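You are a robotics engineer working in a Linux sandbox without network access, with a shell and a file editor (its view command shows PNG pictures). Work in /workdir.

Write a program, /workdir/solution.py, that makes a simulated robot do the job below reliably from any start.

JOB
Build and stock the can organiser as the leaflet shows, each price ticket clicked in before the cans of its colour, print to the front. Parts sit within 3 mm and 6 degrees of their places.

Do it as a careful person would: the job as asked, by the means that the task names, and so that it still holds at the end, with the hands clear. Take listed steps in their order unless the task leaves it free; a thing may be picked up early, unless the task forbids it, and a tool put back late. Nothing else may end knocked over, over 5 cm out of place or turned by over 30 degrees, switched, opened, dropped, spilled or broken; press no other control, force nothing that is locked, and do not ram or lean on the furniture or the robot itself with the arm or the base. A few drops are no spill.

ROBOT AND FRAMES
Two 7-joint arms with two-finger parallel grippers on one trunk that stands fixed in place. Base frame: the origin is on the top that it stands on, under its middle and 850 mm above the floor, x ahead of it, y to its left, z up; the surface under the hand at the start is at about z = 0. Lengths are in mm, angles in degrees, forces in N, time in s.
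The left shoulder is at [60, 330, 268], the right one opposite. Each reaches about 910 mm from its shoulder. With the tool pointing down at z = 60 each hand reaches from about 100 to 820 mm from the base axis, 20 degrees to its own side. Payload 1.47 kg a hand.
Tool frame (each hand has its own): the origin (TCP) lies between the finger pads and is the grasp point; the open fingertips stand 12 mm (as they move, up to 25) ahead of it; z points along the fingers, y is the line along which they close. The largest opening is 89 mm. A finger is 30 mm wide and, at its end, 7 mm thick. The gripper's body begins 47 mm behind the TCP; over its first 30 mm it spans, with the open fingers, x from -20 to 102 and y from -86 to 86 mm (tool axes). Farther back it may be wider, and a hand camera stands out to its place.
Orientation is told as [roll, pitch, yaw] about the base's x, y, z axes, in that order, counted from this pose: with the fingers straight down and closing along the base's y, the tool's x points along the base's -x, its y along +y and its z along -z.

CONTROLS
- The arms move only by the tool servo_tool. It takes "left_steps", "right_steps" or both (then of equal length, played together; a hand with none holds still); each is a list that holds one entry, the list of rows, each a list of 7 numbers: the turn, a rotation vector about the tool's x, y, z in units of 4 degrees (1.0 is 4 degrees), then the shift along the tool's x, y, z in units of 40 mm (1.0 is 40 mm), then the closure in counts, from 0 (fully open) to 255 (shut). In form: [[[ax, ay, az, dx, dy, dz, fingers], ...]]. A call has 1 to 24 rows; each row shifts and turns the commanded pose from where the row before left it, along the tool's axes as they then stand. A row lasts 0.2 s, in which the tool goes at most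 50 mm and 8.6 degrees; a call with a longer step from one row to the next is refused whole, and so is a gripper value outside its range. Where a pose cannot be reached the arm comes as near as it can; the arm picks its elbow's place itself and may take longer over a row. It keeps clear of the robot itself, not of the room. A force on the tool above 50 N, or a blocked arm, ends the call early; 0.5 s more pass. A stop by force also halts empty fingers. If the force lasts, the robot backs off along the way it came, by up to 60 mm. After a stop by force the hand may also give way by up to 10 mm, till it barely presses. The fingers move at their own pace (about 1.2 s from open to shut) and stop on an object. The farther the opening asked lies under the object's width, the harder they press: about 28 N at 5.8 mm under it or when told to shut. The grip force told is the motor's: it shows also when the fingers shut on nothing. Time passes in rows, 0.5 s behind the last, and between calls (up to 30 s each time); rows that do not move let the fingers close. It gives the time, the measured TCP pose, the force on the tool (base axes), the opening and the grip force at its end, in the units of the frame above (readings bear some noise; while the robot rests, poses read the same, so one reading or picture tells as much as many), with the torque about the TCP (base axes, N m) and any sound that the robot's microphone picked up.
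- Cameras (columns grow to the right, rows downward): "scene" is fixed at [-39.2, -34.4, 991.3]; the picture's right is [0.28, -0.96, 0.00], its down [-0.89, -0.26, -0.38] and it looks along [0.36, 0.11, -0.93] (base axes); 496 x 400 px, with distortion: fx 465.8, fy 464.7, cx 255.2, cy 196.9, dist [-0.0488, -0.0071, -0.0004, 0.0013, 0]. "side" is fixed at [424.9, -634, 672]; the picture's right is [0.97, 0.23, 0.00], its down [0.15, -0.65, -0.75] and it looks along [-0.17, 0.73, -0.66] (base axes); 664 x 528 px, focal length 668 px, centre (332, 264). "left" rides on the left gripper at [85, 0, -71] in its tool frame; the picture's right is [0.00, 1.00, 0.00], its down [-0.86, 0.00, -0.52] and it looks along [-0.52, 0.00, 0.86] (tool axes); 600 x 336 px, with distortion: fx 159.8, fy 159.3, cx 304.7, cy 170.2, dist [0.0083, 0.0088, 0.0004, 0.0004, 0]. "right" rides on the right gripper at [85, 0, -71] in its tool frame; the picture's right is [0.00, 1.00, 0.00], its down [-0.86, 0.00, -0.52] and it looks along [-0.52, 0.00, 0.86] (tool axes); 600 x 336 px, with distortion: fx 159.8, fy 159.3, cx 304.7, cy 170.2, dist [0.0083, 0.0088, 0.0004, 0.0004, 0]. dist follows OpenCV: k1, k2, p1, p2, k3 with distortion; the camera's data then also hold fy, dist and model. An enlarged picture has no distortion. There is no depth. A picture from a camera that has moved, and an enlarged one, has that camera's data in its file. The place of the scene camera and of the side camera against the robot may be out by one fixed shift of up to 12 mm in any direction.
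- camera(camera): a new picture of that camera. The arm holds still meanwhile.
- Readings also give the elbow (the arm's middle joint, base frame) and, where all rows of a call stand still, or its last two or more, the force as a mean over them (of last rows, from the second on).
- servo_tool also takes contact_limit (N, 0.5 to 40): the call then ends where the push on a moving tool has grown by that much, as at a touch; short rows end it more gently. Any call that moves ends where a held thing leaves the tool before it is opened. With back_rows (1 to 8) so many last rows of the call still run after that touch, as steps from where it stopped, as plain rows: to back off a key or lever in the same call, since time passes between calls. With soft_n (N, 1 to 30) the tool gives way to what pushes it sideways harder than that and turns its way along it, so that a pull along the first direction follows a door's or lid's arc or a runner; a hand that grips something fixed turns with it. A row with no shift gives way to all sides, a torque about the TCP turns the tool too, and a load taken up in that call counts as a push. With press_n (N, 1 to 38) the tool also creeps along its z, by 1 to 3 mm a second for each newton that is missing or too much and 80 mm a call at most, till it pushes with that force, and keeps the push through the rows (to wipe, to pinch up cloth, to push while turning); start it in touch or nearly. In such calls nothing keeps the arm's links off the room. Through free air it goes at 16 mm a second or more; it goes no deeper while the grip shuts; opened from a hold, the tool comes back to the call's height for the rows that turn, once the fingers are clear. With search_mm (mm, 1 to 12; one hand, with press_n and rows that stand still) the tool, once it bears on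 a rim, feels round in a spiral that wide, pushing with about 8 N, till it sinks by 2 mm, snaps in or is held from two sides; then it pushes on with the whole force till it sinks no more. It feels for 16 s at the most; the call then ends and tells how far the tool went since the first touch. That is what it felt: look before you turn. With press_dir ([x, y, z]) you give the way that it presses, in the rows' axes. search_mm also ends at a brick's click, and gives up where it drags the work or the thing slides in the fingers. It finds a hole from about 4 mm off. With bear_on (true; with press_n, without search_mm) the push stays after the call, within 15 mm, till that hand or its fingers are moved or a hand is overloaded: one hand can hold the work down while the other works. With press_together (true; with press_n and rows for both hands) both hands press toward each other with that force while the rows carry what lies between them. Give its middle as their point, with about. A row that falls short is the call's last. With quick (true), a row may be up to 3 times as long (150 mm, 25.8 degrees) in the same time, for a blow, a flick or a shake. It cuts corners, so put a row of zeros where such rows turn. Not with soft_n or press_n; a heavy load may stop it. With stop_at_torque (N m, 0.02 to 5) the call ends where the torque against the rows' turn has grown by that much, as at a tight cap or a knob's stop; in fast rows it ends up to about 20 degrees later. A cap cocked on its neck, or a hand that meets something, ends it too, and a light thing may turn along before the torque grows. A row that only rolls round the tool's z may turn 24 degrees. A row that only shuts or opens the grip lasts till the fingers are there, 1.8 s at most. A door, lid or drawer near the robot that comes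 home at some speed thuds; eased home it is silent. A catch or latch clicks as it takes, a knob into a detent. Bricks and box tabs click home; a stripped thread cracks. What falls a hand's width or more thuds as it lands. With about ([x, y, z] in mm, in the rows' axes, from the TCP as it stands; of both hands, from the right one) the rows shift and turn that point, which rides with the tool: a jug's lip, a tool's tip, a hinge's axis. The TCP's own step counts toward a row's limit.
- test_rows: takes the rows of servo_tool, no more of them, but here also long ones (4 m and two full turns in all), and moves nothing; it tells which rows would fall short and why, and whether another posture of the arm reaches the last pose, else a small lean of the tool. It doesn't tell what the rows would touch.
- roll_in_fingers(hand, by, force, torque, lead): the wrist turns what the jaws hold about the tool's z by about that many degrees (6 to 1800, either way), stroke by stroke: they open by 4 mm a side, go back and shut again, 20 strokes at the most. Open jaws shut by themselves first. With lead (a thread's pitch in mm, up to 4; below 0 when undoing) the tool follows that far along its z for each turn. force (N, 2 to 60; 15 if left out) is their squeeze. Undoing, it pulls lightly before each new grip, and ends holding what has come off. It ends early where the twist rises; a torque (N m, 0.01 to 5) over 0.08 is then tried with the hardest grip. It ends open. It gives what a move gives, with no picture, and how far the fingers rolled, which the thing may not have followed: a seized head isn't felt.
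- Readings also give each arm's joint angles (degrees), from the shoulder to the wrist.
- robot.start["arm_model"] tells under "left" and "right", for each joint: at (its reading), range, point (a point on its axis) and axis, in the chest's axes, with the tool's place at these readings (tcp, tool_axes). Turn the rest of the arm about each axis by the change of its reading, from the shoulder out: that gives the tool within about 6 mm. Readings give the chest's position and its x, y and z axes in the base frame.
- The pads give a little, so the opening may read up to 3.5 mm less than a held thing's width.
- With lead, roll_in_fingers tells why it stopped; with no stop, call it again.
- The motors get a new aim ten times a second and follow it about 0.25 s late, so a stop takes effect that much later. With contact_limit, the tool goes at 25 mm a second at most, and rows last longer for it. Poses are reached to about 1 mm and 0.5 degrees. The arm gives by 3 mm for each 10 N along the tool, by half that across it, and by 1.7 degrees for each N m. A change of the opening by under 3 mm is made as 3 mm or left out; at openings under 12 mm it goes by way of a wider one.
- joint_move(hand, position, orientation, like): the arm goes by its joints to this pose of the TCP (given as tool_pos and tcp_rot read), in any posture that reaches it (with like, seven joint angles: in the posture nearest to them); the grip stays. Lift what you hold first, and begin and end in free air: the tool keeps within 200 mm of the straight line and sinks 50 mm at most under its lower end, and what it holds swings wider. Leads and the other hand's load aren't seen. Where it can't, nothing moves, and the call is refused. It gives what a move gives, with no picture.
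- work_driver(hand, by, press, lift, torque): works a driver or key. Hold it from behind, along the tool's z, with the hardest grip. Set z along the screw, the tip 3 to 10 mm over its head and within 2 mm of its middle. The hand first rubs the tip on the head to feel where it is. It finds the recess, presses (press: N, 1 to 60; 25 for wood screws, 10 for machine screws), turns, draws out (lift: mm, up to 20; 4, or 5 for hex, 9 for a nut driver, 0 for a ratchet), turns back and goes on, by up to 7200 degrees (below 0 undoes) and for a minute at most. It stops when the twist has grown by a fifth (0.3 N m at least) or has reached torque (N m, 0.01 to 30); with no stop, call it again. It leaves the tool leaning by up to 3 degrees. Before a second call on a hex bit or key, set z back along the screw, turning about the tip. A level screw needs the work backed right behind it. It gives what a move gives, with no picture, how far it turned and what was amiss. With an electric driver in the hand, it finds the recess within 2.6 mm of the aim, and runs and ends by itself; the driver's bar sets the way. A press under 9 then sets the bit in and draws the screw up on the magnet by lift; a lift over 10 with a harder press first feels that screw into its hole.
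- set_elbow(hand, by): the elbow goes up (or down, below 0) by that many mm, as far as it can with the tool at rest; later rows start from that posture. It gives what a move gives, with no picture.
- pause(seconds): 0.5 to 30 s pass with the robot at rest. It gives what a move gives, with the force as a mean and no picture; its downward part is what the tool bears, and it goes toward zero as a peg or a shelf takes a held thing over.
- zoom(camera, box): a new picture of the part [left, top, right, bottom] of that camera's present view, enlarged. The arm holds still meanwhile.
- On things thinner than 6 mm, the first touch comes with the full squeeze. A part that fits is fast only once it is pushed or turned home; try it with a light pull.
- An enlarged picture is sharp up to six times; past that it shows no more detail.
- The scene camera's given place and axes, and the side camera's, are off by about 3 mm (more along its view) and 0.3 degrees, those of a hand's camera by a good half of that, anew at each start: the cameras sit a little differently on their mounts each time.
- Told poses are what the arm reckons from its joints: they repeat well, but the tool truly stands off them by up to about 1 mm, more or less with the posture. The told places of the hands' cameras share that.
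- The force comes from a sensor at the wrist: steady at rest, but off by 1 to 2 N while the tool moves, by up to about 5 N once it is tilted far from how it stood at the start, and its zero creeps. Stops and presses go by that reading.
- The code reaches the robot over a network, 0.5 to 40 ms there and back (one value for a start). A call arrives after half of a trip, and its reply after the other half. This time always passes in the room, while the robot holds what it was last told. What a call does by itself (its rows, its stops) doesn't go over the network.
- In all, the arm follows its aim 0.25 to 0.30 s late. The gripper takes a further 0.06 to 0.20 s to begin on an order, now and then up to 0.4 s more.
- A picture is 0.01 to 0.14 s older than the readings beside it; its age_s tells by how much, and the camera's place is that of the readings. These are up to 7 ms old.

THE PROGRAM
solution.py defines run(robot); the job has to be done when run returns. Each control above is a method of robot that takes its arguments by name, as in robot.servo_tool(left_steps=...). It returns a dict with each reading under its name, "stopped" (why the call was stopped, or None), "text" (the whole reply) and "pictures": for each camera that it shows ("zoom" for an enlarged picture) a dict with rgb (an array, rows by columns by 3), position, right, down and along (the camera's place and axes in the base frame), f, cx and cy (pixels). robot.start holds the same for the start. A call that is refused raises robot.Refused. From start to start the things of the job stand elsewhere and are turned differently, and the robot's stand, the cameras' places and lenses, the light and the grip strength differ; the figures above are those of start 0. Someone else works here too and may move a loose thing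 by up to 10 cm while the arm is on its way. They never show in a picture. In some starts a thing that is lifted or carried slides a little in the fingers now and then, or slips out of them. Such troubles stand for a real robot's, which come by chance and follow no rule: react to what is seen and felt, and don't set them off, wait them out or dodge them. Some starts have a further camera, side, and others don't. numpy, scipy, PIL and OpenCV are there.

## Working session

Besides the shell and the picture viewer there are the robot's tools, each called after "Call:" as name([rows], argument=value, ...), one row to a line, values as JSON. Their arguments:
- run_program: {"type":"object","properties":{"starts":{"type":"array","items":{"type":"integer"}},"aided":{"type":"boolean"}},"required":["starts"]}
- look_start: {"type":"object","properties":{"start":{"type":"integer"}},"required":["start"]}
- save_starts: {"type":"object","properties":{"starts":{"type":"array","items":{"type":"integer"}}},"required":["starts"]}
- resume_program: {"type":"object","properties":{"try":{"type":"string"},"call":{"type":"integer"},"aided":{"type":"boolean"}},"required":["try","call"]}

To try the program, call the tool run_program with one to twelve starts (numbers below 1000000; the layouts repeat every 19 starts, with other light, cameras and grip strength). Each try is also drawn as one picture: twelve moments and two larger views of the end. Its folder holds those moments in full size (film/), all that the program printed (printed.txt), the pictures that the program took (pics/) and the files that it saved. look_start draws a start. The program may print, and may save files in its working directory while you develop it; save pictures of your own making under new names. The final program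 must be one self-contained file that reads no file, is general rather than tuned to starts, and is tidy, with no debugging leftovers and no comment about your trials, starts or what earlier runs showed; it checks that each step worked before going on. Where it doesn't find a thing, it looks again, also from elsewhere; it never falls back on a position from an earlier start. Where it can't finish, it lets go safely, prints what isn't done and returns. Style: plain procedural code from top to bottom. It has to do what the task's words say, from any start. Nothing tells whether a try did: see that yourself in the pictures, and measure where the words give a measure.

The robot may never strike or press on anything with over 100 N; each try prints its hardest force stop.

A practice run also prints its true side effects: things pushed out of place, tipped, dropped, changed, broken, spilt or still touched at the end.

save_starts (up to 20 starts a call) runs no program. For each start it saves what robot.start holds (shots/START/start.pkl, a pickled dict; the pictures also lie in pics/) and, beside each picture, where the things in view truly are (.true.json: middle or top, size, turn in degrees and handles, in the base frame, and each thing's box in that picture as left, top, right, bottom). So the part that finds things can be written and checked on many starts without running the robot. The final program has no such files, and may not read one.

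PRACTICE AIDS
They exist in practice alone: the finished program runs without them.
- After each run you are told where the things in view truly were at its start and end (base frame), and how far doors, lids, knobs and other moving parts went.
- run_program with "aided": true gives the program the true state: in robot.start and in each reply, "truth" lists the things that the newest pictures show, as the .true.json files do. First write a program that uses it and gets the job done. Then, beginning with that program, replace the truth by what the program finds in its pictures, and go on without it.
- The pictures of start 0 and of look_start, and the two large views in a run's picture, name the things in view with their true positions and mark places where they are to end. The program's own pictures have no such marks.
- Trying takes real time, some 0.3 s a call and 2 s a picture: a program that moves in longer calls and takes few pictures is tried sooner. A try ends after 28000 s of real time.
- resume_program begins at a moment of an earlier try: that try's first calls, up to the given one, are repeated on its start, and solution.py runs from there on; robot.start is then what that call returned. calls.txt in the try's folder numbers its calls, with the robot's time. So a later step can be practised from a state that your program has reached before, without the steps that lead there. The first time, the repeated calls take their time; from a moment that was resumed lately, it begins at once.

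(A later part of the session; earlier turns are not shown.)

```bash
cd /workdir && wc -l src/*.py && cat src/e_job.py
```

```text
   401 src/a_model.py
   608 src/b_plan.py
   130 src/c_move.py
   546 src/d_see.py
   768 src/e_job.py
    47 src/z_dev.py
  2500 total


# ---------------------------------------------------------------------------------------------
# Finding the things

def new_part(kind, colour, pose):
    return SimpleNamespace(kind=kind, colour=colour, pose=pose, step=None, misses=0, stuck=0)


def move_base(cell, pose):
    """Note a new pose of the base, and of all that stands in it."""
    for part in cell.parts:
        if part.step is not None:
            part.pose = pose @ inverse(cell.base) @ part.pose
    cell.base = pose


def views_over(cell, point, size, height=330, ahead=30):
    """Views from above of a place, one after the other, each from elsewhere."""
    hands = [hand for hand in HANDS if not cell.held[other(hand)]]
    for hand in sorted(hands, key=lambda name: np.linalg.norm(point - SHOULDERS[name])):
        for side in (0, 180, 90, -90):
            poses = [upright(*point[:2], height, side + yaw) @ shift(ahead + x) @ DOWN
                     for yaw in (0, 30, -30) for x in (0, -30, 40)]
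            if hover(cell, hand, poses):
                yield hand, look(cell, hand, shift(*point), size)


def find_rack(cell):
    """Find the rack with the plates. It also tells where the furniture stands."""
    slots = [(kind, colour, upright(x, y, 0, yaw)) for kind, colour, x, y, yaw in RACK_SLOTS]
    edges = np.concatenate([carried(slot, top_edges(kind, colour)) for kind, colour, slot in slots])
    middle = np.array([330, 380, CARRIER_TOP])
    for camera in ("right", "left", "scene"):
        view = look(cell, camera, shift(*middle), (420, 600, 60))
        for pose, _ in search(view, edges, middle, 200, np.arange(-12, 13, 2), 2):
            parts = [new_part(kind, colour, pose @ slot) for kind, colour, slot in slots]
            move, share = fit_parts(covered_by(view, parts), pose, parts)
            log(cell, "rack", camera, move @ pose, share)  # DEV
            if share > 0.5:
                cell.parts += [new_part(part.kind, part.colour, move @ part.pose) for part in parts]
                cell.carriers["rack"] = move @ pose @ shift(z=-CARRIER_TOP)
                cell.anchor = cell.carriers["rack"][:3, 3]
                return
    raise RuntimeError("the rack with the plates was not found")


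def spot_base(cell, view, middle, radius):
    """Look for the base in one view, however it is turned. Returns whether it was there."""
    slots = [edge_points(transform(slot, rectangle(*SLOT_SIZE)), "black", 4) for slot in empty_slots(cell)]
    built = [part for part in cell.parts if part.step is not None]
    tops = [carried(seat_pose(np.eye(4), part.step), top_edges(part.kind, part.colour))
            for part in built if part.kind != "can"]
    edges = np.concatenate([edge_points(rectangle(*BASE_SIZE[:2]), "black", 8)] + slots + tops)
    fits = []
    for pose, _ in search(view, edges, middle, radius, np.arange(0, 360, 2), 3):
        moved = [imagine(part, pose=seat_pose(pose, part.step)) for part in built]
        fits.append(fit_base(cell, covered_by(view, moved), pose))
    pose, share = max(fits, key=lambda fit: fit[1])
    log(cell, "base spotted", pose, [fit[1] for fit in fits])  # DEV
    if share > 0.55:
        move_base(cell, pose)
    return share > 0.55


def find_base(cell):
    middle = cell.anchor + (-20, -250, 0) if cell.base is None else cell.base[:3, 3] * (1, 1, 0)
    middle, size = middle + (0, 0, BASE_SIZE[2]), (400, 400, 0)
    if not spot_base(cell, look(cell, cell.active, shift(*middle), size), middle, 150):
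        if not any(spot_base(cell, view, middle, 170) for _, view in views_over(cell, middle, size)):
            raise RuntimeError("the base was not found")


def calibrate(cell, hand):
    """Learn how a hand's camera sits on its mount, from two views of the base."""
    views, yaws = [], np.arange(0, 360, 30)
    for _ in range(4):
        poses = [upright(*cell.base[:2, 3], 200, yaw) @ shift(out) @ DOWN for yaw in yaws for out in (20, -20)]
        if not hover(cell, hand, poses):
            break
        view = look(cell, hand, cell.base, (*BASE_SIZE[:2], 0))
        pose, share = fit_base(cell, view, cell.base, (9, 3, 1.2))
        log(cell, "calibration view", hand, pose, share)  # DEV
        if share < 0.6 or views and apart(pose, cell.base)[0] > 8:
            views = []
            find_base(cell)
            continue
        move_base(cell, pose)
        views.append(view)
        if len(views) == 2:
            cell.corrections[hand] = camera_correction(views, cell.base, empty_slots(cell))
            log(cell, "correction", cell.corrections[hand][:3, 3], apart(np.eye(4), cell.corrections[hand])[1])  # DEV
            return
        now = yaw_of(tool_pose(cell, hand) @ DOWN)
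        yaws = [yaw for yaw in range(0, 360, 30) if abs(wrapped(yaw - now)) > 110]


def missing(cell, kind):
    """The colours of the parts of a kind whose whereabouts are not known."""
    colours = [step[1] for step in LEAFLET if step[0] == kind]
    for part in cell.parts:
        if part.kind == kind:
            colours.remove(part.colour)
    return colours


def confirm(cell, hand, part):
    """Zoom in on a place where a can or ticket seems to stand, and note it if one does."""
    width, _, height = SIZES[part.kind]
    if not is_clear(cell, part):
        return
    view = look(cell, hand, part.pose, (width + 20, width + 20, height))
    if part.kind == "can":
        part.pose, score = fit_can(view, part.pose)
        found, colour = score > 0.26, can_colour(view, part.pose)
    else:
        move, score = fit_parts(view, part.pose, [part])
        part.pose = move @ part.pose
        found, colour = score > 0.55, ticket_colour(view, part.pose)
    log(cell, "  confirm", part.kind, part.colour, part.pose, score, colour, getattr(view, "note", None))  # DEV
    if found and is_clear(cell, part) and colour in missing(cell, part.kind) and part.colour in (colour, None):
        cell.parts.append(new_part(part.kind, colour, part.pose))


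def find_stock(cell):
    """Find the cans and tickets whose whereabouts are not known."""
    middle = cell.anchor + TRAY_FROM_RACK + (0, 0, CARRIER_TOP)
    row = middle + (TICKET_ROW, 0, 0)
    for hand, view in views_over(cell, middle + (0, 0, 50), (270, 270, 0)):
        for pose, score in search(view, rim_edges(RIM_RADII[::2]), middle, 220, count=10, grain=1.5, lines=True):
            if missing(cell, "can") and score > 0.3:
                confirm(cell, hand, new_part("can", None, pose))
        for colour in missing(cell, "ticket"):
            # The shadow of another ticket can pass for the black one, so that is looked for last.
            if colour == "black" and len(missing(cell, "ticket")) > 1:
                continue
            in_row = [part.pose @ shift(side * TICKET_PITCH) for part in cell.parts for side in (1, -1)
                      if part.kind == "ticket" and part.step is None and colour == "black"]
            spotted = search(view, top_edges("ticket", colour), row, 130, np.arange(-180, 0, 4), 3)
            for pose in in_row + [pose for pose, _ in spotted]:
                if colour in missing(cell, "ticket"):
                    confirm(cell, hand, new_part("ticket", colour, pose))
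        if len(cell.parts) == len(LEAFLET):
            tickets = np.array([part.pose for part in cell.parts if part.kind == "ticket"])
            x, y = np.median(tickets[:, :2, 3], 0)
            cell.carriers["tray"] = upright(x, y, 0, np.median(yaw_of(tickets)) + 90) @ shift(-TICKET_ROW)
            return
    raise RuntimeError("not all cans and tickets were found")


def survey(cell):
    """Find all the things of the job, and calibrate both hand cameras."""
    raised = cell.aim["right"].copy()
    raised[[0, 2], 3] = 380, 370
    servo(cell, "right", (raised, 45))
    find_rack(cell)
    cell.rest = {hand: rest_posture(cell, hand) for hand in HANDS}
    find_base(cell)
    calibrate(cell, "right")
    find_stock(cell)
    calibrate(cell, "left")


def follow_carrier(cell, view, part, radius=0):
    """Note how the rack or the tray that a part came in has moved, by what still stands in it."""
    name = "rack" if part.kind in PLATES else "tray"
    carrier = cell.carriers[name]
    group = [item for item in cell.parts if item.step is None and is_over(carrier, middle_of(item))]
    members = [item for item in group if item.kind != "can" and stands(item)]
    if not members or not is_over(carrier, middle_of(part)):
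        return
    middle = shift(*np.mean([item.pose[:2, 3] for item in members], 0), CARRIER_TOP)
    move, share = fit_parts(view, middle, members)
    if share < 0.6 and radius:
        tops = [carried(levelled(inverse(middle) @ item.pose), top_edges(item.kind, item.colour))
                for item in members]
        (pose, _), = search(view, np.concatenate(tops), middle[:3, 3], radius, range(-60, 61, 2))
        moved = [new_part(item.kind, item.colour, pose @ inverse(middle) @ item.pose) for item in members]
        move, share = fit_parts(covered_by(imagine(view, covers=[]), moved), pose, moved)
        move = move @ pose @ inverse(middle)
    log(cell, "  carrier", apart(move @ middle, middle), share, verbose=not radius)  # DEV
    if share > 0.5:
        for item in [item for item in group if item is not part] + [part]:
            item.pose = move @ item.pose
        cell.vacated = [(kind, move @ slot if is_over(carrier, slot[:3, 3]) else slot)
                        for kind, slot in cell.vacated]
        cell.carriers[name] = move @ carrier


def find_again(cell, part, last=None):
    """Look from several sides for a part that has gone from its place, or fell on its way from there."""
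    log(cell, "LOST", part.kind, part.colour, part.pose, last, cell.heard)  # DEV
    cell.parts = [item for item in cell.parts if item is not part]
    if last is None:
        for _, view in islice(views_over(cell, part.pose[:3, 3], (440, 440, 60)), 1):
            follow_carrier(cell, view, part, 130)
    first = part.pose[:2, 3]
    last = first if last is None else last[:2]
    places = list(np.linspace(last, first, int(np.ceil(np.linalg.norm(last - first) / 150)) + 1))
    everywhere = product(np.linspace(110, cell.anchor[0] + 190, 4), cell.anchor[1] + np.linspace(100, -650, 6))
    spot, level, height = (spot_can, 110, 330) if part.kind == "can" else (spot_part, CARRIER_TOP, 240)
    for place in places + sorted(everywhere, key=lambda other_place: np.linalg.norm(other_place - last)):
        middle = np.r_[place, level]
        views = [view for _, view in islice(views_over(cell, middle, (260, 260, 40), height, -30), 4)]
        pose = spot(cell, views, part, middle) if len(views) > 1 else None
        if pose is not None:
            part.pose = pose
            cell.parts.append(part)
            return
    raise RuntimeError(f"a {part.colour} {part.kind} was not found again")


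def measure_part(view, part):
    """Where a view shows a part that is about where it should be, or None."""
    if not stands(part):
        pose, share = fit_freely([view], part, part.pose, (2.5, 1.2), (1, 1, 1, 0.5, 0.5, 0.5))
        view.share = share  # DEV
        return pose if share > 0.45 else None
    if part.kind == "can":
        pose, share = fit_can(view, part.pose)
        view.share = share  # DEV
        return pose if share > 0.28 else None
    # A plate may lean either way in its slot.
    fits = [fit_freely([view], part, levelled(part.pose) @ turn("x", lean), (5, 2.5, 1.2), (9, 9, 0, 3, 0, 9))
            for lean in ((0,) if part.kind == "ticket" else (0, 4.5, -4.5))]
    pose, share = fits[0] if fits[0][1] > 0.9 else max(fits, key=lambda fit: fit[1])
    view.share = share  # DEV
    return pose if share > (0.55 if apart(pose, part.pose)[0] < 6 else 0.85) else None


def see_part(cell, part):
    """Measure a part afresh from above. Returns whether it is still about where it was."""
    width, _, height = SIZES[part.kind]
    depth = 150 if "stop" in part.kind and stands(part) and part.step is None else 60
    view = look(cell, cell.active, part.pose, (width + 30, depth, height))
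    if part.kind in PLATES and stands(part) and part.step is None:
        follow_carrier(cell, view, part)
    pose = measure_part(view, part)
    log(cell, "  seen", pose, view.share, pose is not None and apart(pose, part.pose), pose is not None and tilt_of(pose), truth(cell, part, pose))  # DEV
    if pose is None:
        return False
    part.pose = pose
    if part.kind == "ticket" and shows_print(view, pose) not in (facing(view, pose) > 0, None):
        part.pose = pose @ turn("z", 180)
        log(cell, "PRINT FLIPPED")  # DEV
    return True


def see_load(cell, hand):
    """Measure how a part that is pinched by two edges sits in the fingers, since it may have swung there."""
    held, tool = cell.held[hand], tool_pose(cell, hand)
    part, pinch = held.part, tool @ shift(z=fingertip(held.width) - 4)
    view = look(imagine(cell, parts=[]), hand, part.pose @ shift(z=-20), np.add(SIZES[part.kind], (20, 60, 30)))
    fits = []
    for angle in sorted(range(-60, 61, 10), key=abs):
        swung = imagine(part, pose=pinch @ turn("y", angle) @ inverse(pinch) @ part.pose)
        move, share = fit_parts(view, pinch, [swung], (4, 0.5, 2, 1, 6, 2))
        fits.append((move @ swung.pose, share - 0.1 * bool(angle)))
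    pose, share = max(fits, key=lambda fit: fit[1])
    log(cell, "  in hand", apart(pose, part.pose), share, "was", truth(cell, part), "now", truth(cell, part, pose), tilt_of(part.pose), tilt_of(pose), [fit[1] for fit in fits])  # DEV
    if share > 0.55:
        part.pose, held.in_hand = pose, inverse(tool) @ pose


def see_base(cell):
    """Measure the base afresh from above. Returns whether it is still about where it was."""
    view = look(cell, cell.active, cell.base, (*BASE_SIZE[:2], 60))
    pose, share = fit_base(cell, view, cell.base)
    log(cell, "  base", pose, "moved", apart(pose, cell.base), share, verbose=share > 0.6)  # DEV
    if share > 0.45:
        move_base(cell, pose)
    return share > 0.45


# ---------------------------------------------------------------------------------------------
# Handling one part

def shut_on(cell, hand, width):
    """Shut the fingers. Returns whether they have met something of this width."""
    # The fingertips advance as they close, so they go all the way only once they have met it.
    for gap in (width - 9, 0):
        set_fingers(cell, hand, gap)
        log(cell, "  grip", reading(cell, hand, "finger_gap"), reading(cell, hand, "contact_force"), verbose=True)  # DEV
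        if abs(reading(cell, hand, "finger_gap") - width) > (2.5 if width < 9 else 4):
            return False
    return True


def come_down(cell, hand, goal, clear, beyond):
    """Come down to a pose, feeling the way over the last stretch and a little beyond.

    Returns how far short of the pose that ended, or None if the arm could not follow.
< truncated lines 300-467 >
...> 2.5 and (above < 7.5 or is_caught(cell, hand)):
            press_down(cell, hand, 3, press_n=10)
        elif above > 2.5 and "sank" not in press_down(cell, hand, 2, press_n=12, search_mm=4):
            if holds(cell, hand) and "snap" not in cell.heard and not is_caught(cell, hand):
                rise(cell, hand, 14)
                continue
        return holds(cell, hand)
    return False


def click_home(cell, hand):
    """Press the held ticket down until it clicks, or at least holds against a light pull."""
    for force in (14, 22, 32):
        if "snap" not in cell.heard and holds(cell, hand):
            press_down(cell, hand, 5, press_n=force)
    if "snap" in cell.heard or not holds(cell, hand):
        return "snap" in cell.heard
    servo(cell, hand, (shift(z=0.5) @ tool_pose(cell, hand), 3))
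    return servo(cell, hand, (shift(z=5) @ cell.aim[hand], 0.5), contact_limit=3) is not None


def insert(cell, hand, seat, click):
    """Lower the held part into a place. Returns whether it went home."""
    goal = seat @ inverse(cell.held[hand].in_hand)
    cell.heard = []
    if cell.held[hand].part.kind == "can":
        above = come_down(cell, hand, goal, 100, 12)
        log(cell, "  down", above, reading(cell, hand, "contact_force"), cell.heard)  # DEV
        return above is not None and above < SAG + 5 and holds(cell, hand)
    return find_slot(cell, hand, goal) and (not click or click_home(cell, hand))


def deliver(cell, step, stopover, fallen):
    """Carry the held part to its seat, or to a stopover, and put it in. Returns False if it slips out."""
    part, misses = cell.held[cell.active].part, 0
    for _ in range(9):
        hand, held, seat = cell.active, cell.held[cell.active], seat_pose(cell.base, step)
        if not holds(cell, hand):
            return False
        if part.kind != "can" and held.width > 9 and (fallen or misses):
            see_load(cell, hand)
        # A fallen can is first stood on the tray, where it can be measured and taken from above.
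        unknown = fallen and part.kind == "can" and stopover is None
        plan = None if unknown else plan_delivery(cell, hand, held, seat if stopover is None else stopover)
        if plan is None or misses == 2:
            slots = stopovers(cell, part, seat) if in_reach(cell, part, seat) else free_slots(cell, part)
            slots = (slot for slot in slots if plan_delivery(cell, hand, held, slot))
            stopover, misses = next(slots, None) if tilt_of(held.in_hand @ DOWN) < 50 else None, 0
            log(cell, "NO DELIVERY", stopover)  # DEV
            if stopover is None and plan is None:
                hand_over(cell, seat)
        elif not arrive(cell, hand, plan.posture):
            continue
        elif stopover is None and not see_base(cell):
            find_base(cell)
        else:
            look(cell, hand, part.pose, (90, 90, 50)) if "truth" in cell.readings else None  # DEV
            log(cell, "  load", truth(cell, part))  # DEV
            over = cell.aim[hand]
            seat = (seat_pose(cell.base, step) if stopover is None else stopover) @ turn("z", plan.spin)
            if insert(cell, hand, seat, click=part.kind == "ticket" and stopover is None):
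                let_go(cell, hand)
                part.pose, part.step = seat, step if stopover is None else None
                return True
            if not holds(cell, hand):
                let_go(cell, hand)
                return False
            rise(cell, hand, over[2, 3] - cell.aim[hand][2, 3])
            misses += 1
    raise RuntimeError(f"the {part.kind} does not go into its place")


# ---------------------------------------------------------------------------------------------
# The job

def misfit(cell, part, pose):
    """How far the middle of a part at this pose is from where it belongs."""
    middle = shift(z=SIZES[part.kind][2] / 2)
    return apart(pose @ middle, seat_pose(cell.base, part.step) @ middle)[0]


def overhang(cell, part, pose):
    """How far the top of a plate at this pose stands behind its slot, or before it."""
    top = transform(pose, [(0, 0, SIZES[part.kind][2])])
    return transform(inverse(seat_pose(cell.base, part.step)), top)[0, 1]


def is_off(cell, part, pose, limit=1.6):
    """Whether a can stands too far aside, or a plate leans in its slot."""
    if part.kind == "can":
        return misfit(cell, part, pose) > limit
    return part.kind in PLATES and abs(overhang(cell, part, pose)) > 1.45 * limit


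def look_from_behind(cell, part):
    """Bring a camera over a part in the organiser, from where the cans hide least. Returns whether it did."""
    poses = [upright(*part.pose[:2, 3], 250, yaw_of(cell.base) + yaw) @ shift(30) @ DOWN
             for yaw in range(105, 256, 25)]
    return any(hover(cell, hand, poses) for hand in active_first(cell))


def move_can(cell, part):
    """Move a can over to the middle of its place. Returns whether a hand could get at it."""
    plan = plan_transfer(cell, part, part.pose)
    if plan and grip(cell, plan):
        pose = upright(*seat_pose(cell.base, part.step)[:3, 3], yaw_of(part.pose))
        servo(cell, plan.hand, (shift(z=2) @ cell.aim[plan.hand], 2))
        come_down(cell, plan.hand, pose @ inverse(cell.held[plan.hand].in_hand), 2, 5)
        let_go(cell, plan.hand)
        part.pose = pose
    return plan is not None


def push_upright(cell, part):
    """Push a leaning plate upright with the side of the fingers. Returns whether a hand could get at it."""
    seat, gap, stroke, height = seat_pose(cell.base, part.step), 16, 11, 70
    away = seat[:3, 1] * np.sign(overhang(cell, part, part.pose))
    top = shift(*away * (FINGER_WIDTH / 2 + 2 + stroke)) @ seat @ shift(z=SIZES[part.kind][2] - 10)
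    for lean, hand in product((0, 25, -25), active_first(cell)):
        tools = np.array([top @ turn("zy", (spin, lean)) @ DOWN @ shift(z=-fingertip(gap)) for spin in (90, -90)])
        if hover(cell, hand, tools[room_for(obstacles(cell, part), tools, gap) > 1], height):
            break
    else:
        return False
    over = cell.aim[hand]
    beside = shift(z=-height) @ over
    set_fingers(cell, hand, gap)
    above = come_down(cell, hand, beside, 16, 0)
    if above is not None and above < 4:
        servo(cell, hand, (shift(*away * -stroke) @ beside, 1), contact_limit=5)
        log(cell, "  pushed", (tool_pose(cell, hand) - beside)[:3, 3], reading(cell, hand, "contact_force"))  # DEV
        servo(cell, hand, (beside, 3))
    rise(cell, hand, over[2, 3] - cell.aim[hand][2, 3])
    part.pose = seat
    return look_from_behind(cell, part)


def settle(cell, part):
    """Check a part that has been put in, and right it if need be. One that is out of its place is loose again."""
    stocked = any(item.kind == "can" and item.step is not None for item in cell.parts)
    for tries_left in (3, 2, 1, 0):
        # Once there are cans, they may hide a plate or a ticket.
        if not see_part(cell, part) and (part.kind == "can" or not stocked):
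            if not see_base(cell):
                find_base(cell)
            find_again(cell, part, part.pose[:3, 3])
        log(cell, "  check", inverse(seat_pose(cell.base, part.step)) @ part.pose, misfit(cell, part, part.pose), overhang(cell, part, part.pose))  # DEV
        backwards = part.kind == "ticket" and apart(part.pose, seat_pose(cell.base, part.step))[1] > 90
        if misfit(cell, part, part.pose) > 7 or backwards or not stands(part):
            log(cell, "OUT OF ITS PLACE")  # DEV
            part.step = None
            return
        if not tries_left or not is_off(cell, part, part.pose):
            return
        log(cell, "RIGHTING", part.step)  # DEV
        righting = move_can if part.kind == "can" else push_upright
        if not righting(cell, part):
            return


def inspect(cell, kinds):
    """Look the organiser over from two sides, and see to the parts of these kinds that seem to be off."""
    parts = [part for part in cell.parts if part.step is not None and part.kind in kinds]
    measured = []
    for _, view in islice(views_over(cell, cell.base[:3, 3], (230, 230, 111), 270), 2):
        pose, share = fit_base(cell, view, cell.base)
        if share > 0.45:
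            move_base(cell, pose)
            measured.append([measure_part(view, part) for part in parts])
            log(cell, "inspect", share, [pose is not None and (misfit if part.kind == "can" else overhang)(cell, part, pose) for part, pose in zip(parts, measured[-1])])  # DEV
    for part, poses in zip(parts, zip(*measured)):
        off = [is_off(cell, part, pose) for pose in poses if pose is not None]
        if (all(off) or any(off) and part.kind in PLATES) and look_from_behind(cell, part):
            log(cell, "suspect", part.step)  # DEV
            settle(cell, part)


def make_room(cell):
    """Slide the base, by the foot of a plate in it, to where the hands can reach all of its places."""
    handles = [part for part in cell.parts if part.step is not None and part.kind in ("tall stop", "divider")]
    goal = cell.base[0, 3] + (best_slide(cell) if handles else 0)
    # The best handle is pulled square to its face, on a line through the middle of the base.
    handles.sort(key=lambda part: abs(part.pose[1, 3] - cell.base[1, 3]) + 100 * abs(part.pose[0, 0]))
    for handle in handles[:2] * 2:
        slide = goal - cell.base[0, 3]
        if abs(slide) < 8 or handle.step is None:
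            continue
        plan = plan_transfer(cell, handle, shift(slide) @ levelled(handle.pose), deeper=SIZES[handle.kind][2] - 47)
        if plan and grip(cell, plan):
            hand, start, before = plan.hand, tool_pose(cell, plan.hand), handle.pose
            servo(cell, hand, (shift(slide + 8 * np.sign(slide)) @ cell.aim[hand], 2), contact_limit=38)
            log(cell, "  slid", tool_pose(cell, hand)[:3, 3] - start[:3, 3], reading(cell, hand, "contact_force"))  # DEV
            servo(cell, hand, (shift(-7 * np.sign(slide)) @ cell.aim[hand], 2))
            move = shift(*(tool_pose(cell, hand) - start)[:2, 3])
            let_go(cell, hand)
            handle.pose = before
            move_base(cell, move @ cell.base)
            if not see_base(cell):
                find_base(cell)
            settle(cell, handle)


def try_step(cell, step):
    """Fetch a part and put it in, or get as far with that as the parts allow."""
    kind, colour = LEAFLET[step][:2]
    plan = plan_step(cell, step)
    if kind in PLATES and (not plan or plan.cost > 22 and stands(plan.part)):
        make_room(cell)
        plan = plan_step(cell, step)
    if not plan and not any(cell.failed.values()):
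        raise RuntimeError(f"no hand can bring a {colour} {kind} to its place")
    if not plan:
        cell.failed = {hand: [] for hand in HANDS}
        return
    part = plan.part
    log(cell, step, part.kind, part.colour, plan.hand, "lean", plan.lean, "cost", plan.cost, "TIGHT" * (cell.margins != MARGINS[0]), plan.stopover)  # DEV
    if plan.stroke:
        drag(cell, plan)
    if plan.stroke or not grip(cell, plan):
        return
    origin, fallen = part.pose, not stands(part)
    if not fallen and all(apart(origin, slot)[0] > 20 for _, slot in cell.vacated):
        cell.vacated.append((kind, levelled(origin)))
    rise(cell, plan.hand, carry_height(cell, part))
    if not deliver(cell, step, plan.stopover, fallen):
        log(cell, "SLIPPED OUT", cell.heard)  # DEV
        last = part.pose[:3, 3]
        cell.held, part.pose = dict.fromkeys(HANDS), origin
        if fallen or np.linalg.norm((last - origin[:3, 3])[:2]) > 20:
            find_again(cell, part, last)
        # A can that falls on the organiser may knock its plates askew.
        if kind == "can" and np.linalg.norm((last - cell.base[:3, 3])[:2]) < 170:
            inspect(cell, PLATES)
    elif part.step is not None:
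        settle(cell, part)


def open_steps(cell):
    done = [part.step for part in cell.parts]
    return [step for step in range(len(LEAFLET)) if step not in done]


def build(cell, end):
    """Do the leaflet's steps before this one, each until its part sits in its place."""
    tries = [0] * end
    while min(open_steps(cell), default=end) < end:
        step = open_steps(cell)[0]
        tries[step] += 1
        if tries[step] > 16:
            raise RuntimeError(f"the {LEAFLET[step][0]} could not be put in")
        try_step(cell, step)


def do_job(cell):
    """Put the plates in and look them over, then the same with the cans and tickets."""
    build(cell, sum(kind in PLATES for kind, *_ in LEAFLET))
    make_room(cell)
    inspect(cell, PLATES)
    build(cell, len(LEAFLET))
    inspect(cell, ("can", "tall stop"))
    build(cell, len(LEAFLET))


def set_down(cell):
    """Put what a hand still holds back where it came from, or else on what is below it."""
    hand, held = cell.active, cell.held[cell.active]
    if held and holds(cell, hand):
        plans = (plan_delivery(cell, hand, held, slot) for slot in free_slots(cell, held.part))
        over_rack = postures(hand, upright(*cell.anchor[:2] - (0, 130 * (hand == "right")), 230) @ DOWN)
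        for posture in [plan.posture for plan in plans if plan] + list(over_rack[:4]):
            if arrive(cell, hand, posture):
                break
        servo(cell, hand, (shift(z=-cell.aim[hand][2, 3]) @ cell.aim[hand], 4), contact_limit=5)
        let_go(cell, hand)
    cell.held = dict.fromkeys(HANDS)


def report(cell):
    crooked = [part.step for part in cell.parts
               if part.step is not None and is_off(cell, part, part.pose, TOLERANCE)]
    undone = [f"{LEAFLET[step][1]} {LEAFLET[step][0]}" for step in sorted(open_steps(cell) + crooked)]
    print("Not in place: " + ", ".join(undone) if undone else "The organiser is built and stocked.")


def new_cell(robot):
    """All that is known about the robot and its surroundings."""
    cell = SimpleNamespace(robot=robot, readings=dict(robot.start), heard=[], active="right", rest={},
                           held=dict.fromkeys(HANDS), counts=dict.fromkeys(HANDS, 0), corrections={},
                           failed={hand: [] for hand in HANDS}, margins=MARGINS[0],
                           anchor=None, carriers={}, base=None, parts=[], vacated=[])
    cell.aim = {hand: tool_pose(cell, hand) for hand in HANDS}
    cell.mounts = {hand: inverse(cell.aim[hand]) @ camera_pose(robot.start["pictures"][hand]) for hand in HANDS}
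    return cell


def run(robot):
    cell = new_cell(robot)
    try:
        survey(cell)
        do_job(cell)
    except Exception as trouble:
        log(cell, "TROUBLE", __import__("traceback").format_exc())  # DEV
        print("Stopped:", trouble)
        set_down(cell)
    for hand in cell.rest:
        if np.abs(joints_of(cell, hand) - cell.rest[hand]).max() > 5:
            travel(cell, hand, cell.rest[hand])
    report(cell)
    log(cell, "end", _time.time() - _T0)  # DEV
```

```bash
cd /workdir && sed -n 288,465p src/e_job.py
```

```text
def come_down(cell, hand, goal, clear, beyond):
    """Come down to a pose, feeling the way over the last stretch and a little beyond.

    Returns how far short of the pose that ended, or None if the arm could not follow.
    """
    way = way_in(goal)
    near = shift(*way * clear) @ goal
    height = max(cell.aim[hand][2, 3] - near[2, 3], 0)
    caution = {} if cell.margins == MARGINS[0] else {"contact_limit": 15}
    stopped = (servo(cell, hand, (shift(z=height) @ near, 20), (near, 35), **caution)
               or servo(cell, hand, (shift(*way * -beyond) @ goal, 4), contact_limit=7))
    if not stopped and apart(tool_pose(cell, hand), cell.aim[hand])[0] > 3 + beyond:
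        log(cell, "FELL SHORT", tool_pose(cell, hand), cell.aim[hand])  # DEV
        return None
    return (tool_pose(cell, hand) - goal)[:3, 3] @ way


def rise(cell, hand, height, way=(0, 0, 1)):
    start = cell.aim[hand]
    clear = shift(*np.multiply(way, 14)) @ start
    return servo(cell, hand, (clear, 7), (shift(z=height - 14) @ clear, 35))


def press_down(cell, hand, rows, **options):
    down = tool_pose(cell, hand)[:3, :3].T @ (0, 0, -1)
    stopped = servo_rows(cell, hand, np.zeros((rows, 6)), press_dir=down.tolist(), **options)
    cell.aim[hand] = tool_pose(cell, hand)
    log(cell, "   pressed", options, cell.aim[hand][:3, 3], reading(cell, hand, "contact_force"), cell.heard)  # DEV
    return stopped or ""


def approach(cell, plan, gap):
    """Bring a hand over a part and measure that afresh. Returns whether the plan still fits it."""
    part, before = plan.part, plan.part.pose
    take_turn(cell, plan.hand)
    set_fingers(cell, plan.hand, gap)
    if not arrive(cell, plan.hand, plan.posture):
        return False
    # A fallen part has just been seen from several sides, and may be hidden from this one.
    if not see_part(cell, part) and stands(part):
        if part.step is None:
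            find_again(cell, part)
        else:
            find_base(cell)
        return False
    turned = apart(before, part.pose)[1]
    if part.kind != "can" or not stands(part):
        return turned < 15
    # A can may be gripped however it is turned, but its label is worth one new plan.
    plan.grasp = turn("z", yaw_of(before) - yaw_of(part.pose)) @ plan.grasp
    part.misses += int(turned > 7)
    return turned <= 7 or part.misses > 1


def drag(cell, plan):
    """Push or draw a fallen part along with the shut fingertips, and see where it lies then."""
    hand, part, press = plan.hand, plan.part, plan.stroke.press
    if not approach(cell, plan, 0):
        return
    over, before = cell.aim[hand], middle_of(part)
    goal = grasp_frame(part) @ plan.grasp if press else shift(z=-carry_height(cell, part)) @ over
    above = come_down(cell, hand, goal, 30, 15 if press else 0)
    start = tool_pose(cell, hand)
    log(cell, "  on the part", above, reading(cell, hand, "contact_force"))  # DEV
    if above is not None and above < 20 and press:
        press_down(cell, hand, 5, press_n=press, bear_on=True)
        for pose in [shift(*spot) @ cell.aim[hand] for spot in plan.stroke.path[1:]]:
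            if np.linalg.norm(reading(cell, hand, "contact_force")[:2]) < press:
                servo(cell, hand, (pose, 2), press_n=press, press_dir=(-start[2, :3]).tolist(), bear_on=True)
    elif above is not None and above < 2:
        servo(cell, hand, (shift(*plan.stroke.path[-1]) @ cell.aim[hand], 4), contact_limit=7)
    end = cell.aim[hand] = tool_pose(cell, hand)
    log(cell, "  dragged", (end - start)[:3, 3], reading(cell, hand, "contact_force"))  # DEV
    rise(cell, hand, over[2, 3] - end[2, 3])
    servo(cell, hand, (over, 35))
    find_again(cell, part, before + (end - start)[:3, 3])
    part.misses = 0
    if np.linalg.norm(middle_of(part) - before) < 10:
        cell.failed[hand] += list(postures(hand, over))
        part.stuck += 1


def grip(cell, plan):
    """Take hold of a part. Returns whether the fingers have it."""
    hand, part, width = plan.hand, plan.part, grip_width(plan.part.kind, plan.grasp)
    if not approach(cell, plan, open_gap(width)):
        return False
    over, goal = cell.aim[hand], grasp_frame(part) @ plan.grasp
    # To pinch a fallen part by its edges, the fingertips first feel for the ground beside it.
    by_edges = width > 9 and part.kind != "can" and not stands(part)
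    above = come_down(cell, hand, goal, 36, 6 * by_edges)
    log(cell, "  reached", above, reading(cell, hand, "contact_force"), verbose=stands(part))  # DEV
    if above is not None and above < 3:
        if by_edges:
            servo(cell, hand, (shift(*way_in(goal) * 1.2) @ tool_pose(cell, hand), 3))
        if shut_on(cell, hand, width):
            missed = (inverse(goal) @ tool_pose(cell, hand))[:3, 3] * (1, 0, 1)
            cell.held[hand], part.misses = held_part(part, plan.grasp @ shift(*missed)), 0
            return True
    log(cell, "GRIP FAILED", above, tool_pose(cell, hand), reading(cell, hand, "finger_gap"))  # DEV
    set_fingers(cell, hand, open_gap(width))
    rise(cell, hand, over[2, 3] - cell.aim[hand][2, 3], way_in(goal))
    part.misses += 1
    if not stands(part) or part.misses > 2 and part.step is None:
        cell.failed[hand] += list(postures(hand, over))
        find_again(cell, part, middle_of(part))
    elif above is None:
        cell.failed[hand].append(plan.posture)
    return False


def let_go(cell, hand):
    """Take the weight off the hand, open it, and rise."""
    held = cell.held[hand]
    if reading(cell, hand, "contact_force")[2] > 1.5:
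        eased = cell.aim[hand].copy()
        eased[2, 3] = tool_pose(cell, hand)[2, 3] + 0.5
        servo(cell, hand, (eased, 5))
    log(cell, "  let go", reading(cell, hand, "contact_force"), verbose=True)  # DEV
    set_fingers(cell, hand, release_gap(held.width))
    cell.held[hand] = None
    rise(cell, hand, carry_height(cell, held.part))


def hand_over(cell, seat):
    """Pass the held part to the other hand, which takes it by a better grasp."""
    giver, taker = active_first(cell)
    held, plan = cell.held[giver], plan_hand_over(cell, seat)
    if plan is None:
        raise RuntimeError(f"no hand can bring the {held.part.kind} to its place")
    taking = held_part(held.part, plan.grasp)
    set_fingers(cell, taker, open_gap(taking.width))
    offered = plan.pose @ inverse(held.in_hand)
    if not arrive(cell, giver, plan.postures[giver]) or servo(cell, giver, (offered, 20)):
        return
    goal = held.part.pose @ plan.grasp
    if holds(cell, giver) and arrive(cell, taker, plan.postures[taker]):
        if not servo(cell, taker, (goal @ shift(z=-40), 15)):
            servo(cell, taker, (goal, 4), contact_limit=7)
        log(cell, "  taker", (inverse(goal) @ tool_pose(cell, taker))[:3, 3], truth(cell, held.part))  # DEV
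        if apart(tool_pose(cell, taker), goal)[0] < 3 and shut_on(cell, taker, taking.width):
            cell.held, cell.active = {giver: None, taker: taking}, taker
        empty = other(cell.active)
        set_fingers(cell, empty, release_gap(held.width) if empty == giver else open_gap(taking.width))
        servo(cell, empty, (cell.aim[empty] @ shift(z=-30), 7), (cell.aim[empty] @ shift(z=-70), 20))
        log(cell, "HANDED OVER", cell.active == taker)  # DEV
    take_turn(cell, cell.active)


def is_caught(cell, hand):
    """Feel whether the tabs of the held part are in their slots: there they cannot be moved aside."""
    held, start = cell.held[hand], cell.aim[hand].copy()
    aside = (start @ held.in_hand)[:3, 0 if held.part.kind == "divider" else 1] * (7, 7, 0)
    start[2, 3] = tool_pose(cell, hand)[2, 3] + 2.5
    servo(cell, hand, (start, 5))
    caught = servo(cell, hand, (shift(*aside) @ start, 1), contact_limit=4) is not None
    log(cell, "  caught", caught, tool_pose(cell, hand)[:3, 3] - start[:3, 3], reading(cell, hand, "contact_force"))  # DEV
    servo(cell, hand, (start, 5), (shift(z=-2.5) @ start, 3))
    return caught


def find_slot(cell, hand, goal):
    """Bring the tabs of the held part into their slots, feeling for them if need be."""
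    along = unit((goal @ cell.held[hand].in_hand)[:3, 0] * (1, 1, 0))
    for offset in (0, 5, -5, 10, -10):
        aim = shift(*along * offset) @ goal
        above = come_down(cell, hand, aim, TAB_DEPTH + SAG + 6, 12)
        log(cell, "  down", above, offset, reading(cell, hand, "contact_force"), cell.heard)  # DEV
        if above is None or not holds(cell, hand):
            return False
        # A part that stops too high either stands on the rim or has slid down in the fingers.
        if above > 2.5 and (above < 7.5 or is_caught(cell, hand)):
            press_down(cell, hand, 3, press_n=10)
        elif above > 2.5 and "sank" not in press_down(cell, hand, 2, press_n=12, search_mm=4):
            if holds(cell, hand) and "snap" not in cell.heard and not is_caught(cell, hand):
                rise(cell, hand, 14)
                continue
```

```bash
cd /workdir && sed -n 1,330p src/b_plan.py
```

```text
# ---------------------------------------------------------------------------------------------
# Planning

def other(hand):
    return "left" if hand == "right" else "right"


def active_first(cell):
    return cell.active, other(cell.active)


def imagine(record, **changes):
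    return SimpleNamespace(**{**vars(record), **changes})


def with_moved(cell, part, pose):
    """The cell and a part in it as they would be, were that part at this pose."""
    moved = imagine(part, pose=pose)
    return imagine(cell, parts=[moved if item is part else item for item in cell.parts]), moved


def travel_time(a, b):
    change = np.abs(a - b)
    return (change.max(-1) + 0.15 * change.sum(-1)) / 60


def detours(hand, start, goal, seed):
    """Postures over two others and round the way between them, nearest first. Higher seeds stray farther."""
    rng = np.random.default_rng(seed)
    share, spread = rng.uniform((0, 4 + 6 * seed), (1, 35), (400, 1, 2)).transpose(2, 0, 1)
    stops = start + share * (goal - start) + spread * rng.normal(size=(400, 7))
    for end in (start, goal):
        raised = np.array([shift(z=z) for z in (40, 90, 150)]) @ link_frames(hand, end)[0, 7]
        stops = np.r_[stops, follow(hand, [end] * 3, raised, 8)[0]]
    stops = stops[in_range(stops) & (link_frames(hand, stops)[:, 7, 2, 2] < -0.5)]
    return stops[np.argsort(travel_time(start, stops) + travel_time(stops, goal))]


def route(cell, hand, start, goal):
    """Postures to pass on the way to the goal, each reached by a straight joint move, or None."""
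    held = cell.held[hand]
    blocks = obstacles(cell, held and held.part, spread=12)
    idle = arm_as_balls(cell, other(hand), joints_of(cell, other(hand)))
    load = load_balls(held.part.kind, held.in_hand) if held else ()
    balls = np.array([*tool_balls(round(float(reading(cell, hand, "finger_gap")))), *load])

    def spare(joints):
        tools = link_frames(hand, joints)[:, 7]
        return np.c_[tool_gaps(blocks, tools, balls) - 8, arm_gaps(blocks, hand, joints, idle, load) - 15]

    def free(a, b):
        joints = np.linspace(a, b, int(np.abs(a - b).max() / 3) + 3)
        allowed = np.minimum(spare(joints[[0, -1]]).min(0), 0) - 2
        return all((spare(some) > allowed).all() for some in (joints[1::5], joints))

    if free(start, goal):
        return [goal]
    from_start, to_goal = [], []
    for seed in range(4):
        stops = detours(hand, start, goal, seed)
        for stop in stops[spare(stops).min(1) > 8][:120]:
            first, second = free(start, stop), free(stop, goal)
            if first and second:
                return [stop, goal]
            from_start += [stop] * first
            to_goal += [stop] * second
        for a, b in sorted(product(from_start, to_goal), key=lambda pair: travel_time(*pair))[:120]:
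            if free(a, b):
                return [a, b, goal]
    return None


def stances(blocks, hand, idle, pose, offset):
    """Postures this far off a pose from which the servo can go straight to it, with costs."""
    top = joints = postures(hand, shift(*offset) @ pose)
    fine, cost = np.ones(len(top), bool), np.zeros(len(top))
    for rest in np.linspace(offset, 0, int(np.ceil(np.linalg.norm(offset) / 45)) + 1):
        if not fine.any():
            return top[:0], cost[:0]
        joints, reached, agility = follow(hand, joints, shift(*rest) @ pose, 3)
        room = arm_gaps(blocks, hand, joints, idle).min(1)
        fine &= reached & in_range(joints) & (room > 6) & (agility > 0.06)
        margin = np.minimum(joints - JOINT_LOW, JOINT_HIGH - joints).min(1)
        cost = np.maximum(cost, np.maximum(45 - room, 0) ** 2 / 150 + np.maximum(0.2 - agility, 0) * 40
                          + np.maximum(8 - margin, 0) / 4 + np.abs(joints[:, [2, 4]]).sum(1) / 90)
    return top[fine], cost[fine]


def rest_posture(cell, hand):
    """A high posture as far out as there is room, with the bulge of the shoulder turned to the back."""
    blocks = obstacles(cell)
    joints = np.array([(85, -8, heading - 85, 85, 0, 95, -130) for heading in range(-25, 30, 5)], float)
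    frames = link_frames(hand, joints)
    room = np.minimum(gaps(blocks, *link_balls(hand, frames, range(2, 6))),
                      tool_gaps(blocks, frames[:, 7], tool_balls(FULL_GAP))).min(1)
    return joints[np.argmax(np.minimum(room, 50))]


def grasp(kind, spin, lean):
    """The tool's pose in the part's frame, leaning about the line along which the fingers close."""
    if kind == "ticket":
        # By its two ends, and a little to the front, where the dividers leave room.
        hold = upright(0, -4, SIZES[kind][2] + 2, spin + 90)
    else:
        hold = upright(0, 0, SIZES[kind][2] - 14, spin)
    return hold @ turn("y", lean) @ DOWN @ shift(z=-10)


def leans(kind):
    sizes = (7, 10, 14, 20, 30) if kind == "ticket" else (15, 30, 45)
    return [0] + [side * size for size in sizes for side in (1, -1)]


def by_fingertips(pose, lean, gap):
    """The tool's pose when its fingertips just reach a pose: with their foremost corner, if it leans."""
    back = fingertip(gap) + 4 * np.tan(np.radians(abs(lean))) + 0.4
    return pose @ turn("y", lean) @ shift(np.sign(lean) * (FINGER_WIDTH / 2 - 4), 0, -back)


def can_grasps():
    """Every way to hold a can by its sides, each with a cost."""
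    found = [(grasp("can", spin, 0), 0) for spin in range(0, 360, 90)]
    places = product((25, 40, 55, 70, 85), (45, 65, 90, 115, 135), (1, -1))
    for (z, lean, side), roll, spin, back in product(places, (0, 8, -8, 18, -18, 30, -30), (0, 180), (8, 16)):
        tool = upright(0, 0, z, roll + spin) @ turn("y", side * lean) @ DOWN @ shift(z=-back)
        found.append((tool, abs(z - 55) / 10 + abs(roll) / 8 + back / 3))
    return found


def plate_grasps(kind):
    """Every way to hold a plate or ticket, each with a cost: by its faces from any side, or by two edges."""
    width, thickness, height = SIZES[kind]
    found = [(grasp(kind, spin, lean), abs(lean) / 5 + spin % 180 / 20)
             for lean in leans(kind) for spin in range(0, 360, 90 if "stop" in kind else 180)]
    sides = ([(x, height - 14, 0) for x in {0, *TABS[kind]}] + [(x, 0, 180) for x in TABS[kind]]
             + [(side * (width / 2 - 14), height / 2, side * 90) for side in (1, -1)])
    for (x, z, side), lean, spin, back in product(sides, (0, 25, -25, 45, -45), (0, 180), (10, 21)):
        tool = shift(x, 0, z) @ turn("y", side + lean) @ turn("z", spin) @ DOWN @ shift(z=-back)
        found.append((tool, abs(lean) / 5 + back / 3))
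    pinches = [(height - spans(kind)[2] / 2, spin) for spin in (0, 180)]
    pinches += product((3, 15, height - 12), (90, -90)) if width < FULL_GAP else ()
    for (z, spin), face, lean, depth in product(pinches, (90, -90), (0, 15, -15, 35, -35), (thickness / 2, 10)):
        tips = shift(z=z) @ turn("x", face) @ turn("z", spin) @ shift(z=depth)
        span = grip_width(kind, tips)
        found.append((by_fingertips(tips, lean, span), abs(lean) / depth + 12 - depth / 2 + max(span - 75, 0)))
    return found


@lru_cache(None)
def all_grasps(kind):
    """The grasps that leave room between a part and the palm, each with a cost."""
    found = can_grasps() if kind == "can" else plate_grasps(kind)
    palm = tool_balls(FULL_GAP)[tool_balls(FULL_GAP)[:, 2] < -50]
    body = part_block(SimpleNamespace(kind=kind, pose=shift()))
    room = tool_gaps([body], np.array([tool for tool, _ in found]), palm)[:, 0]
    return [option for option, free in zip(found, room) if free > 3]


def spans(kind):
    """The sizes of a part through its middle, with the tab if it has one there."""
    return np.add(SIZES[kind], (0, 0, TAB_DEPTH * (0 in TABS[kind])))


def grip_width(kind, tool):
    """How wide a part is between the fingers, given the tool's pose in its frame."""
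    return spans(kind)[np.argmax(np.abs(tool[:3, 1]))]


def open_gap(width):
    return min(width + (18 if width < 9 else 11), FULL_GAP)


def release_gap(width):
    return min(width + (12 if width < 9 else 6), FULL_GAP)


def held_part(part, tool):
    return SimpleNamespace(part=part, in_hand=inverse(tool), width=grip_width(part.kind, tool))


def stands(part):
    return tilt_of(part.pose) < 8


def middle_of(part):
    return transform(part.pose, [(0, 0, SIZES[part.kind][2] / 2)])[0]


def laid_flat(part):
    """The pose of a fallen plate or ticket, were it turned about its middle until it lay flat."""
    up, middle = (0, 0, np.copysign(1, part.pose[2, 1])), shift(*middle_of(part))
    slant = Rotation.align_vectors([up], [part.pose[:3, 1]])[0].as_rotvec(degrees=True)
    return middle @ nudge([0, 0, 0, *slant]) @ inverse(middle) @ part.pose


def grasp_frame(part):
    """A part that nearly stands straight, or nearly lies flat, is taken as if it did so exactly."""
    if stands(part):
        return levelled(part.pose)
    return laid_flat(part) if apart(part.pose, laid_flat(part))[1] < 5 else part.pose


def carry_height(cell, part):
    """How far a part is lifted to pass over everything between its two places."""
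    tallest = max(SIZES[item.kind][2] for item in cell.parts
                  if item.kind != "can" or part.kind in ("can", "ticket"))
    return tallest + SAG + 4 + (0 if part.kind == "can" else TAB_DEPTH)


def spins_of(kind):
    return np.arange(0, 360, 3.75 if kind == "can" else 180)


def way_in(tools):
    """The steepest direction from which the open fingers can slide over a part."""
    closing = tools[..., :3, 1]
    return unit((0, 0, 1) - closing * closing[..., 2:])


def room_for(blocks, tools, gap, distances=(0, 12, 30, 60)):
    """The room that the open hand has at these distances on its way in to each of the poses."""
    poses = np.tile(tools, (len(distances), 1, 1, 1))
    poses[..., :3, 3] += np.multiply.outer(distances, way_in(tools))
    return tool_gaps(blocks, poses.reshape(-1, 4, 4), tool_balls(gap)).min(1).reshape(-1, len(tools)).min(0)


def grips_alone(cell, part, tool):
    """Whether the fingers would shut on this part alone, where it has fallen against another or another on it."""
    others = [part_block(item) for item in cell.parts
              if item is not part and part.kind != "can" and not (stands(item) and stands(part))]
    return (tool_gaps(others, (grasp_frame(part) @ tool)[None], tool_balls(grip_width(part.kind, tool))) > 3).all()


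def untried(cell, hand, joints):
    """Which of these postures are unlike those that have failed."""
    failed = np.reshape(cell.failed[hand], (-1, 7))
    return (np.abs(joints[:, None] - failed).max(2) > 12).all(1)


def stances_over(cell, hand, part, tool, room):
    """Postures over a pose of the tool that have not failed before: rows of joint angles and cost."""
    idle = arm_as_balls(cell, other(hand), cell.rest[other(hand)])
    joints, cost = stances(obstacles(cell, part), hand, idle, tool, (0, 0, carry_height(cell, part)))
    return np.c_[joints, cost + max(9 - room, 0) ** 2 / 5][untried(cell, hand, joints)]


def stations(cell, hand, part, tools, gap, wanted=()):
    """Ways to stand over these poses of the tool, one for each spin of a part: spin, posture and cost."""
    spins, room = spins_of(part.kind), room_for(obstacles(cell, part), tools, gap)
    chosen, found = [], []
    for i in np.argsort(-room):
        distinct = all(abs(wrapped(spins[i] - spin)) > 25 for spin in chosen)
        if room[i] > np.clip(room.max() - 1, -1, 1.5) and (distinct or spins[i] % 180 in wanted):
            chosen.append(spins[i])
            found += [(spins[i], *row) for row in stances_over(cell, hand, part, tools[i], room[i])]
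    return np.reshape(found, (-1, 9))


def turning_cost(kind, angles):
    """A ticket has to face the front, a can had better, and a plate is the same on both faces."""
    half_round, otherwise = {"ticket": (1e6, 1e6), "can": (18, 24)}.get(kind, (0, 1e6))
    return np.select([angles % 360 == 0, angles % 180 == 0], [0, half_round], otherwise)


def new_plan(part, hand, tool, posture, cost):
    return SimpleNamespace(part=part, hand=hand, grasp=tool, posture=posture, cost=cost,
                           stroke=None, stopover=None)


def plan_transfer(cell, part, seat, deeper=0):
    """Choose the hand, the grasp and the posture for taking a part that is to go to a pose, or None."""
    best = None
    for lean in leans(part.kind):
        grasps = shift(z=-deeper) @ np.array([grasp(part.kind, spin, lean) for spin in spins_of(part.kind)])
        width = grip_width(part.kind, grasps[0])
        for hand in active_first(cell):
            effort = abs(lean) / 5 + (hand != cell.active) * 3
            if best and best.cost < effort + 9 or not all(grips_alone(cell, part, tool) for tool in grasps[:2]):
                continue
            puts = stations(cell, hand, part, seat @ grasps, release_gap(width))
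            if not len(puts):
                continue
            picks = stations(cell, hand, part, grasp_frame(part) @ grasps, open_gap(width), puts[:, 0] % 180)
            if not len(picks):
                continue
            cost = (effort + turning_cost(part.kind, picks[:, None, 0] - puts[:, 0])
                    + (picks[:, 8] + travel_time(joints_of(cell, hand), picks[:, 1:8]))[:, None]
                    + puts[:, 8] + travel_time(picks[:, None, 1:8], puts[:, 1:8]))
            i, j = np.unravel_index(np.argmin(cost), cost.shape)
            if cost[i, j] < (best.cost if best else 1e3):
                tool = shift(z=-deeper) @ grasp(part.kind, picks[i, 0], lean)
                best = new_plan(part, hand, tool, picks[i, 1:8], cost[i, j])
                best.lean, best.put, best.spin = lean, puts[j, 1:8], picks[i, 0] - puts[j, 0]  # DEV
    return best


def plan_delivery(cell, hand, held, seat):
    """The spin that a held part will have at a pose, the posture over it and the cost, or None."""
    kind = held.part.kind
    tools = np.array([seat @ turn("z", spin) @ inverse(held.in_hand) for spin in spins_of(kind)])
    if tilt_of(tools[0] @ DOWN) > 50:
        return None
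    puts = stations(cell, hand, held.part, tools, release_gap(held.width), wanted=[0])
    cost = puts[:, 8] + turning_cost(kind, puts[:, 0]) + travel_time(joints_of(cell, hand), puts[:, 1:8])
    if not len(puts) or cost.min() > 1e3:
        return None
    best = puts[np.argmin(cost)]
    return SimpleNamespace(spin=best[0], posture=best[1:8], cost=cost.min())


def in_reach(cell, part, seat):
    """Whether any hand could put a part into a seat, once it held it from the top."""
    return any(plan_delivery(cell, hand, held_part(part, grasp(part.kind, spin, lean)), seat)
               for lean in leans(part.kind) for hand in HANDS for spin in (0, 180))


def hands_clear(kind, giving, taking):
    """Whether one hand can take a part by one grasp while the other holds it by another."""
    def gap(a, b):
        return (cdist(transform(giving, a[:, :3]), transform(taking, b[:, :3])) - a[:, 3:] - b[:, 3]).min()

    fingers = tool_balls(release_gap(grip_width(kind, giving))), tool_balls(open_gap(grip_width(kind, taking)))
    return gap(*fingers) > 4 and gap(body_balls(FULL_GAP), body_balls(50)) > 29


@lru_cache(None)
def relay_grasps(kind):
    """The grasps from the top, and the grasps from which a part can be passed on to one of those."""
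```

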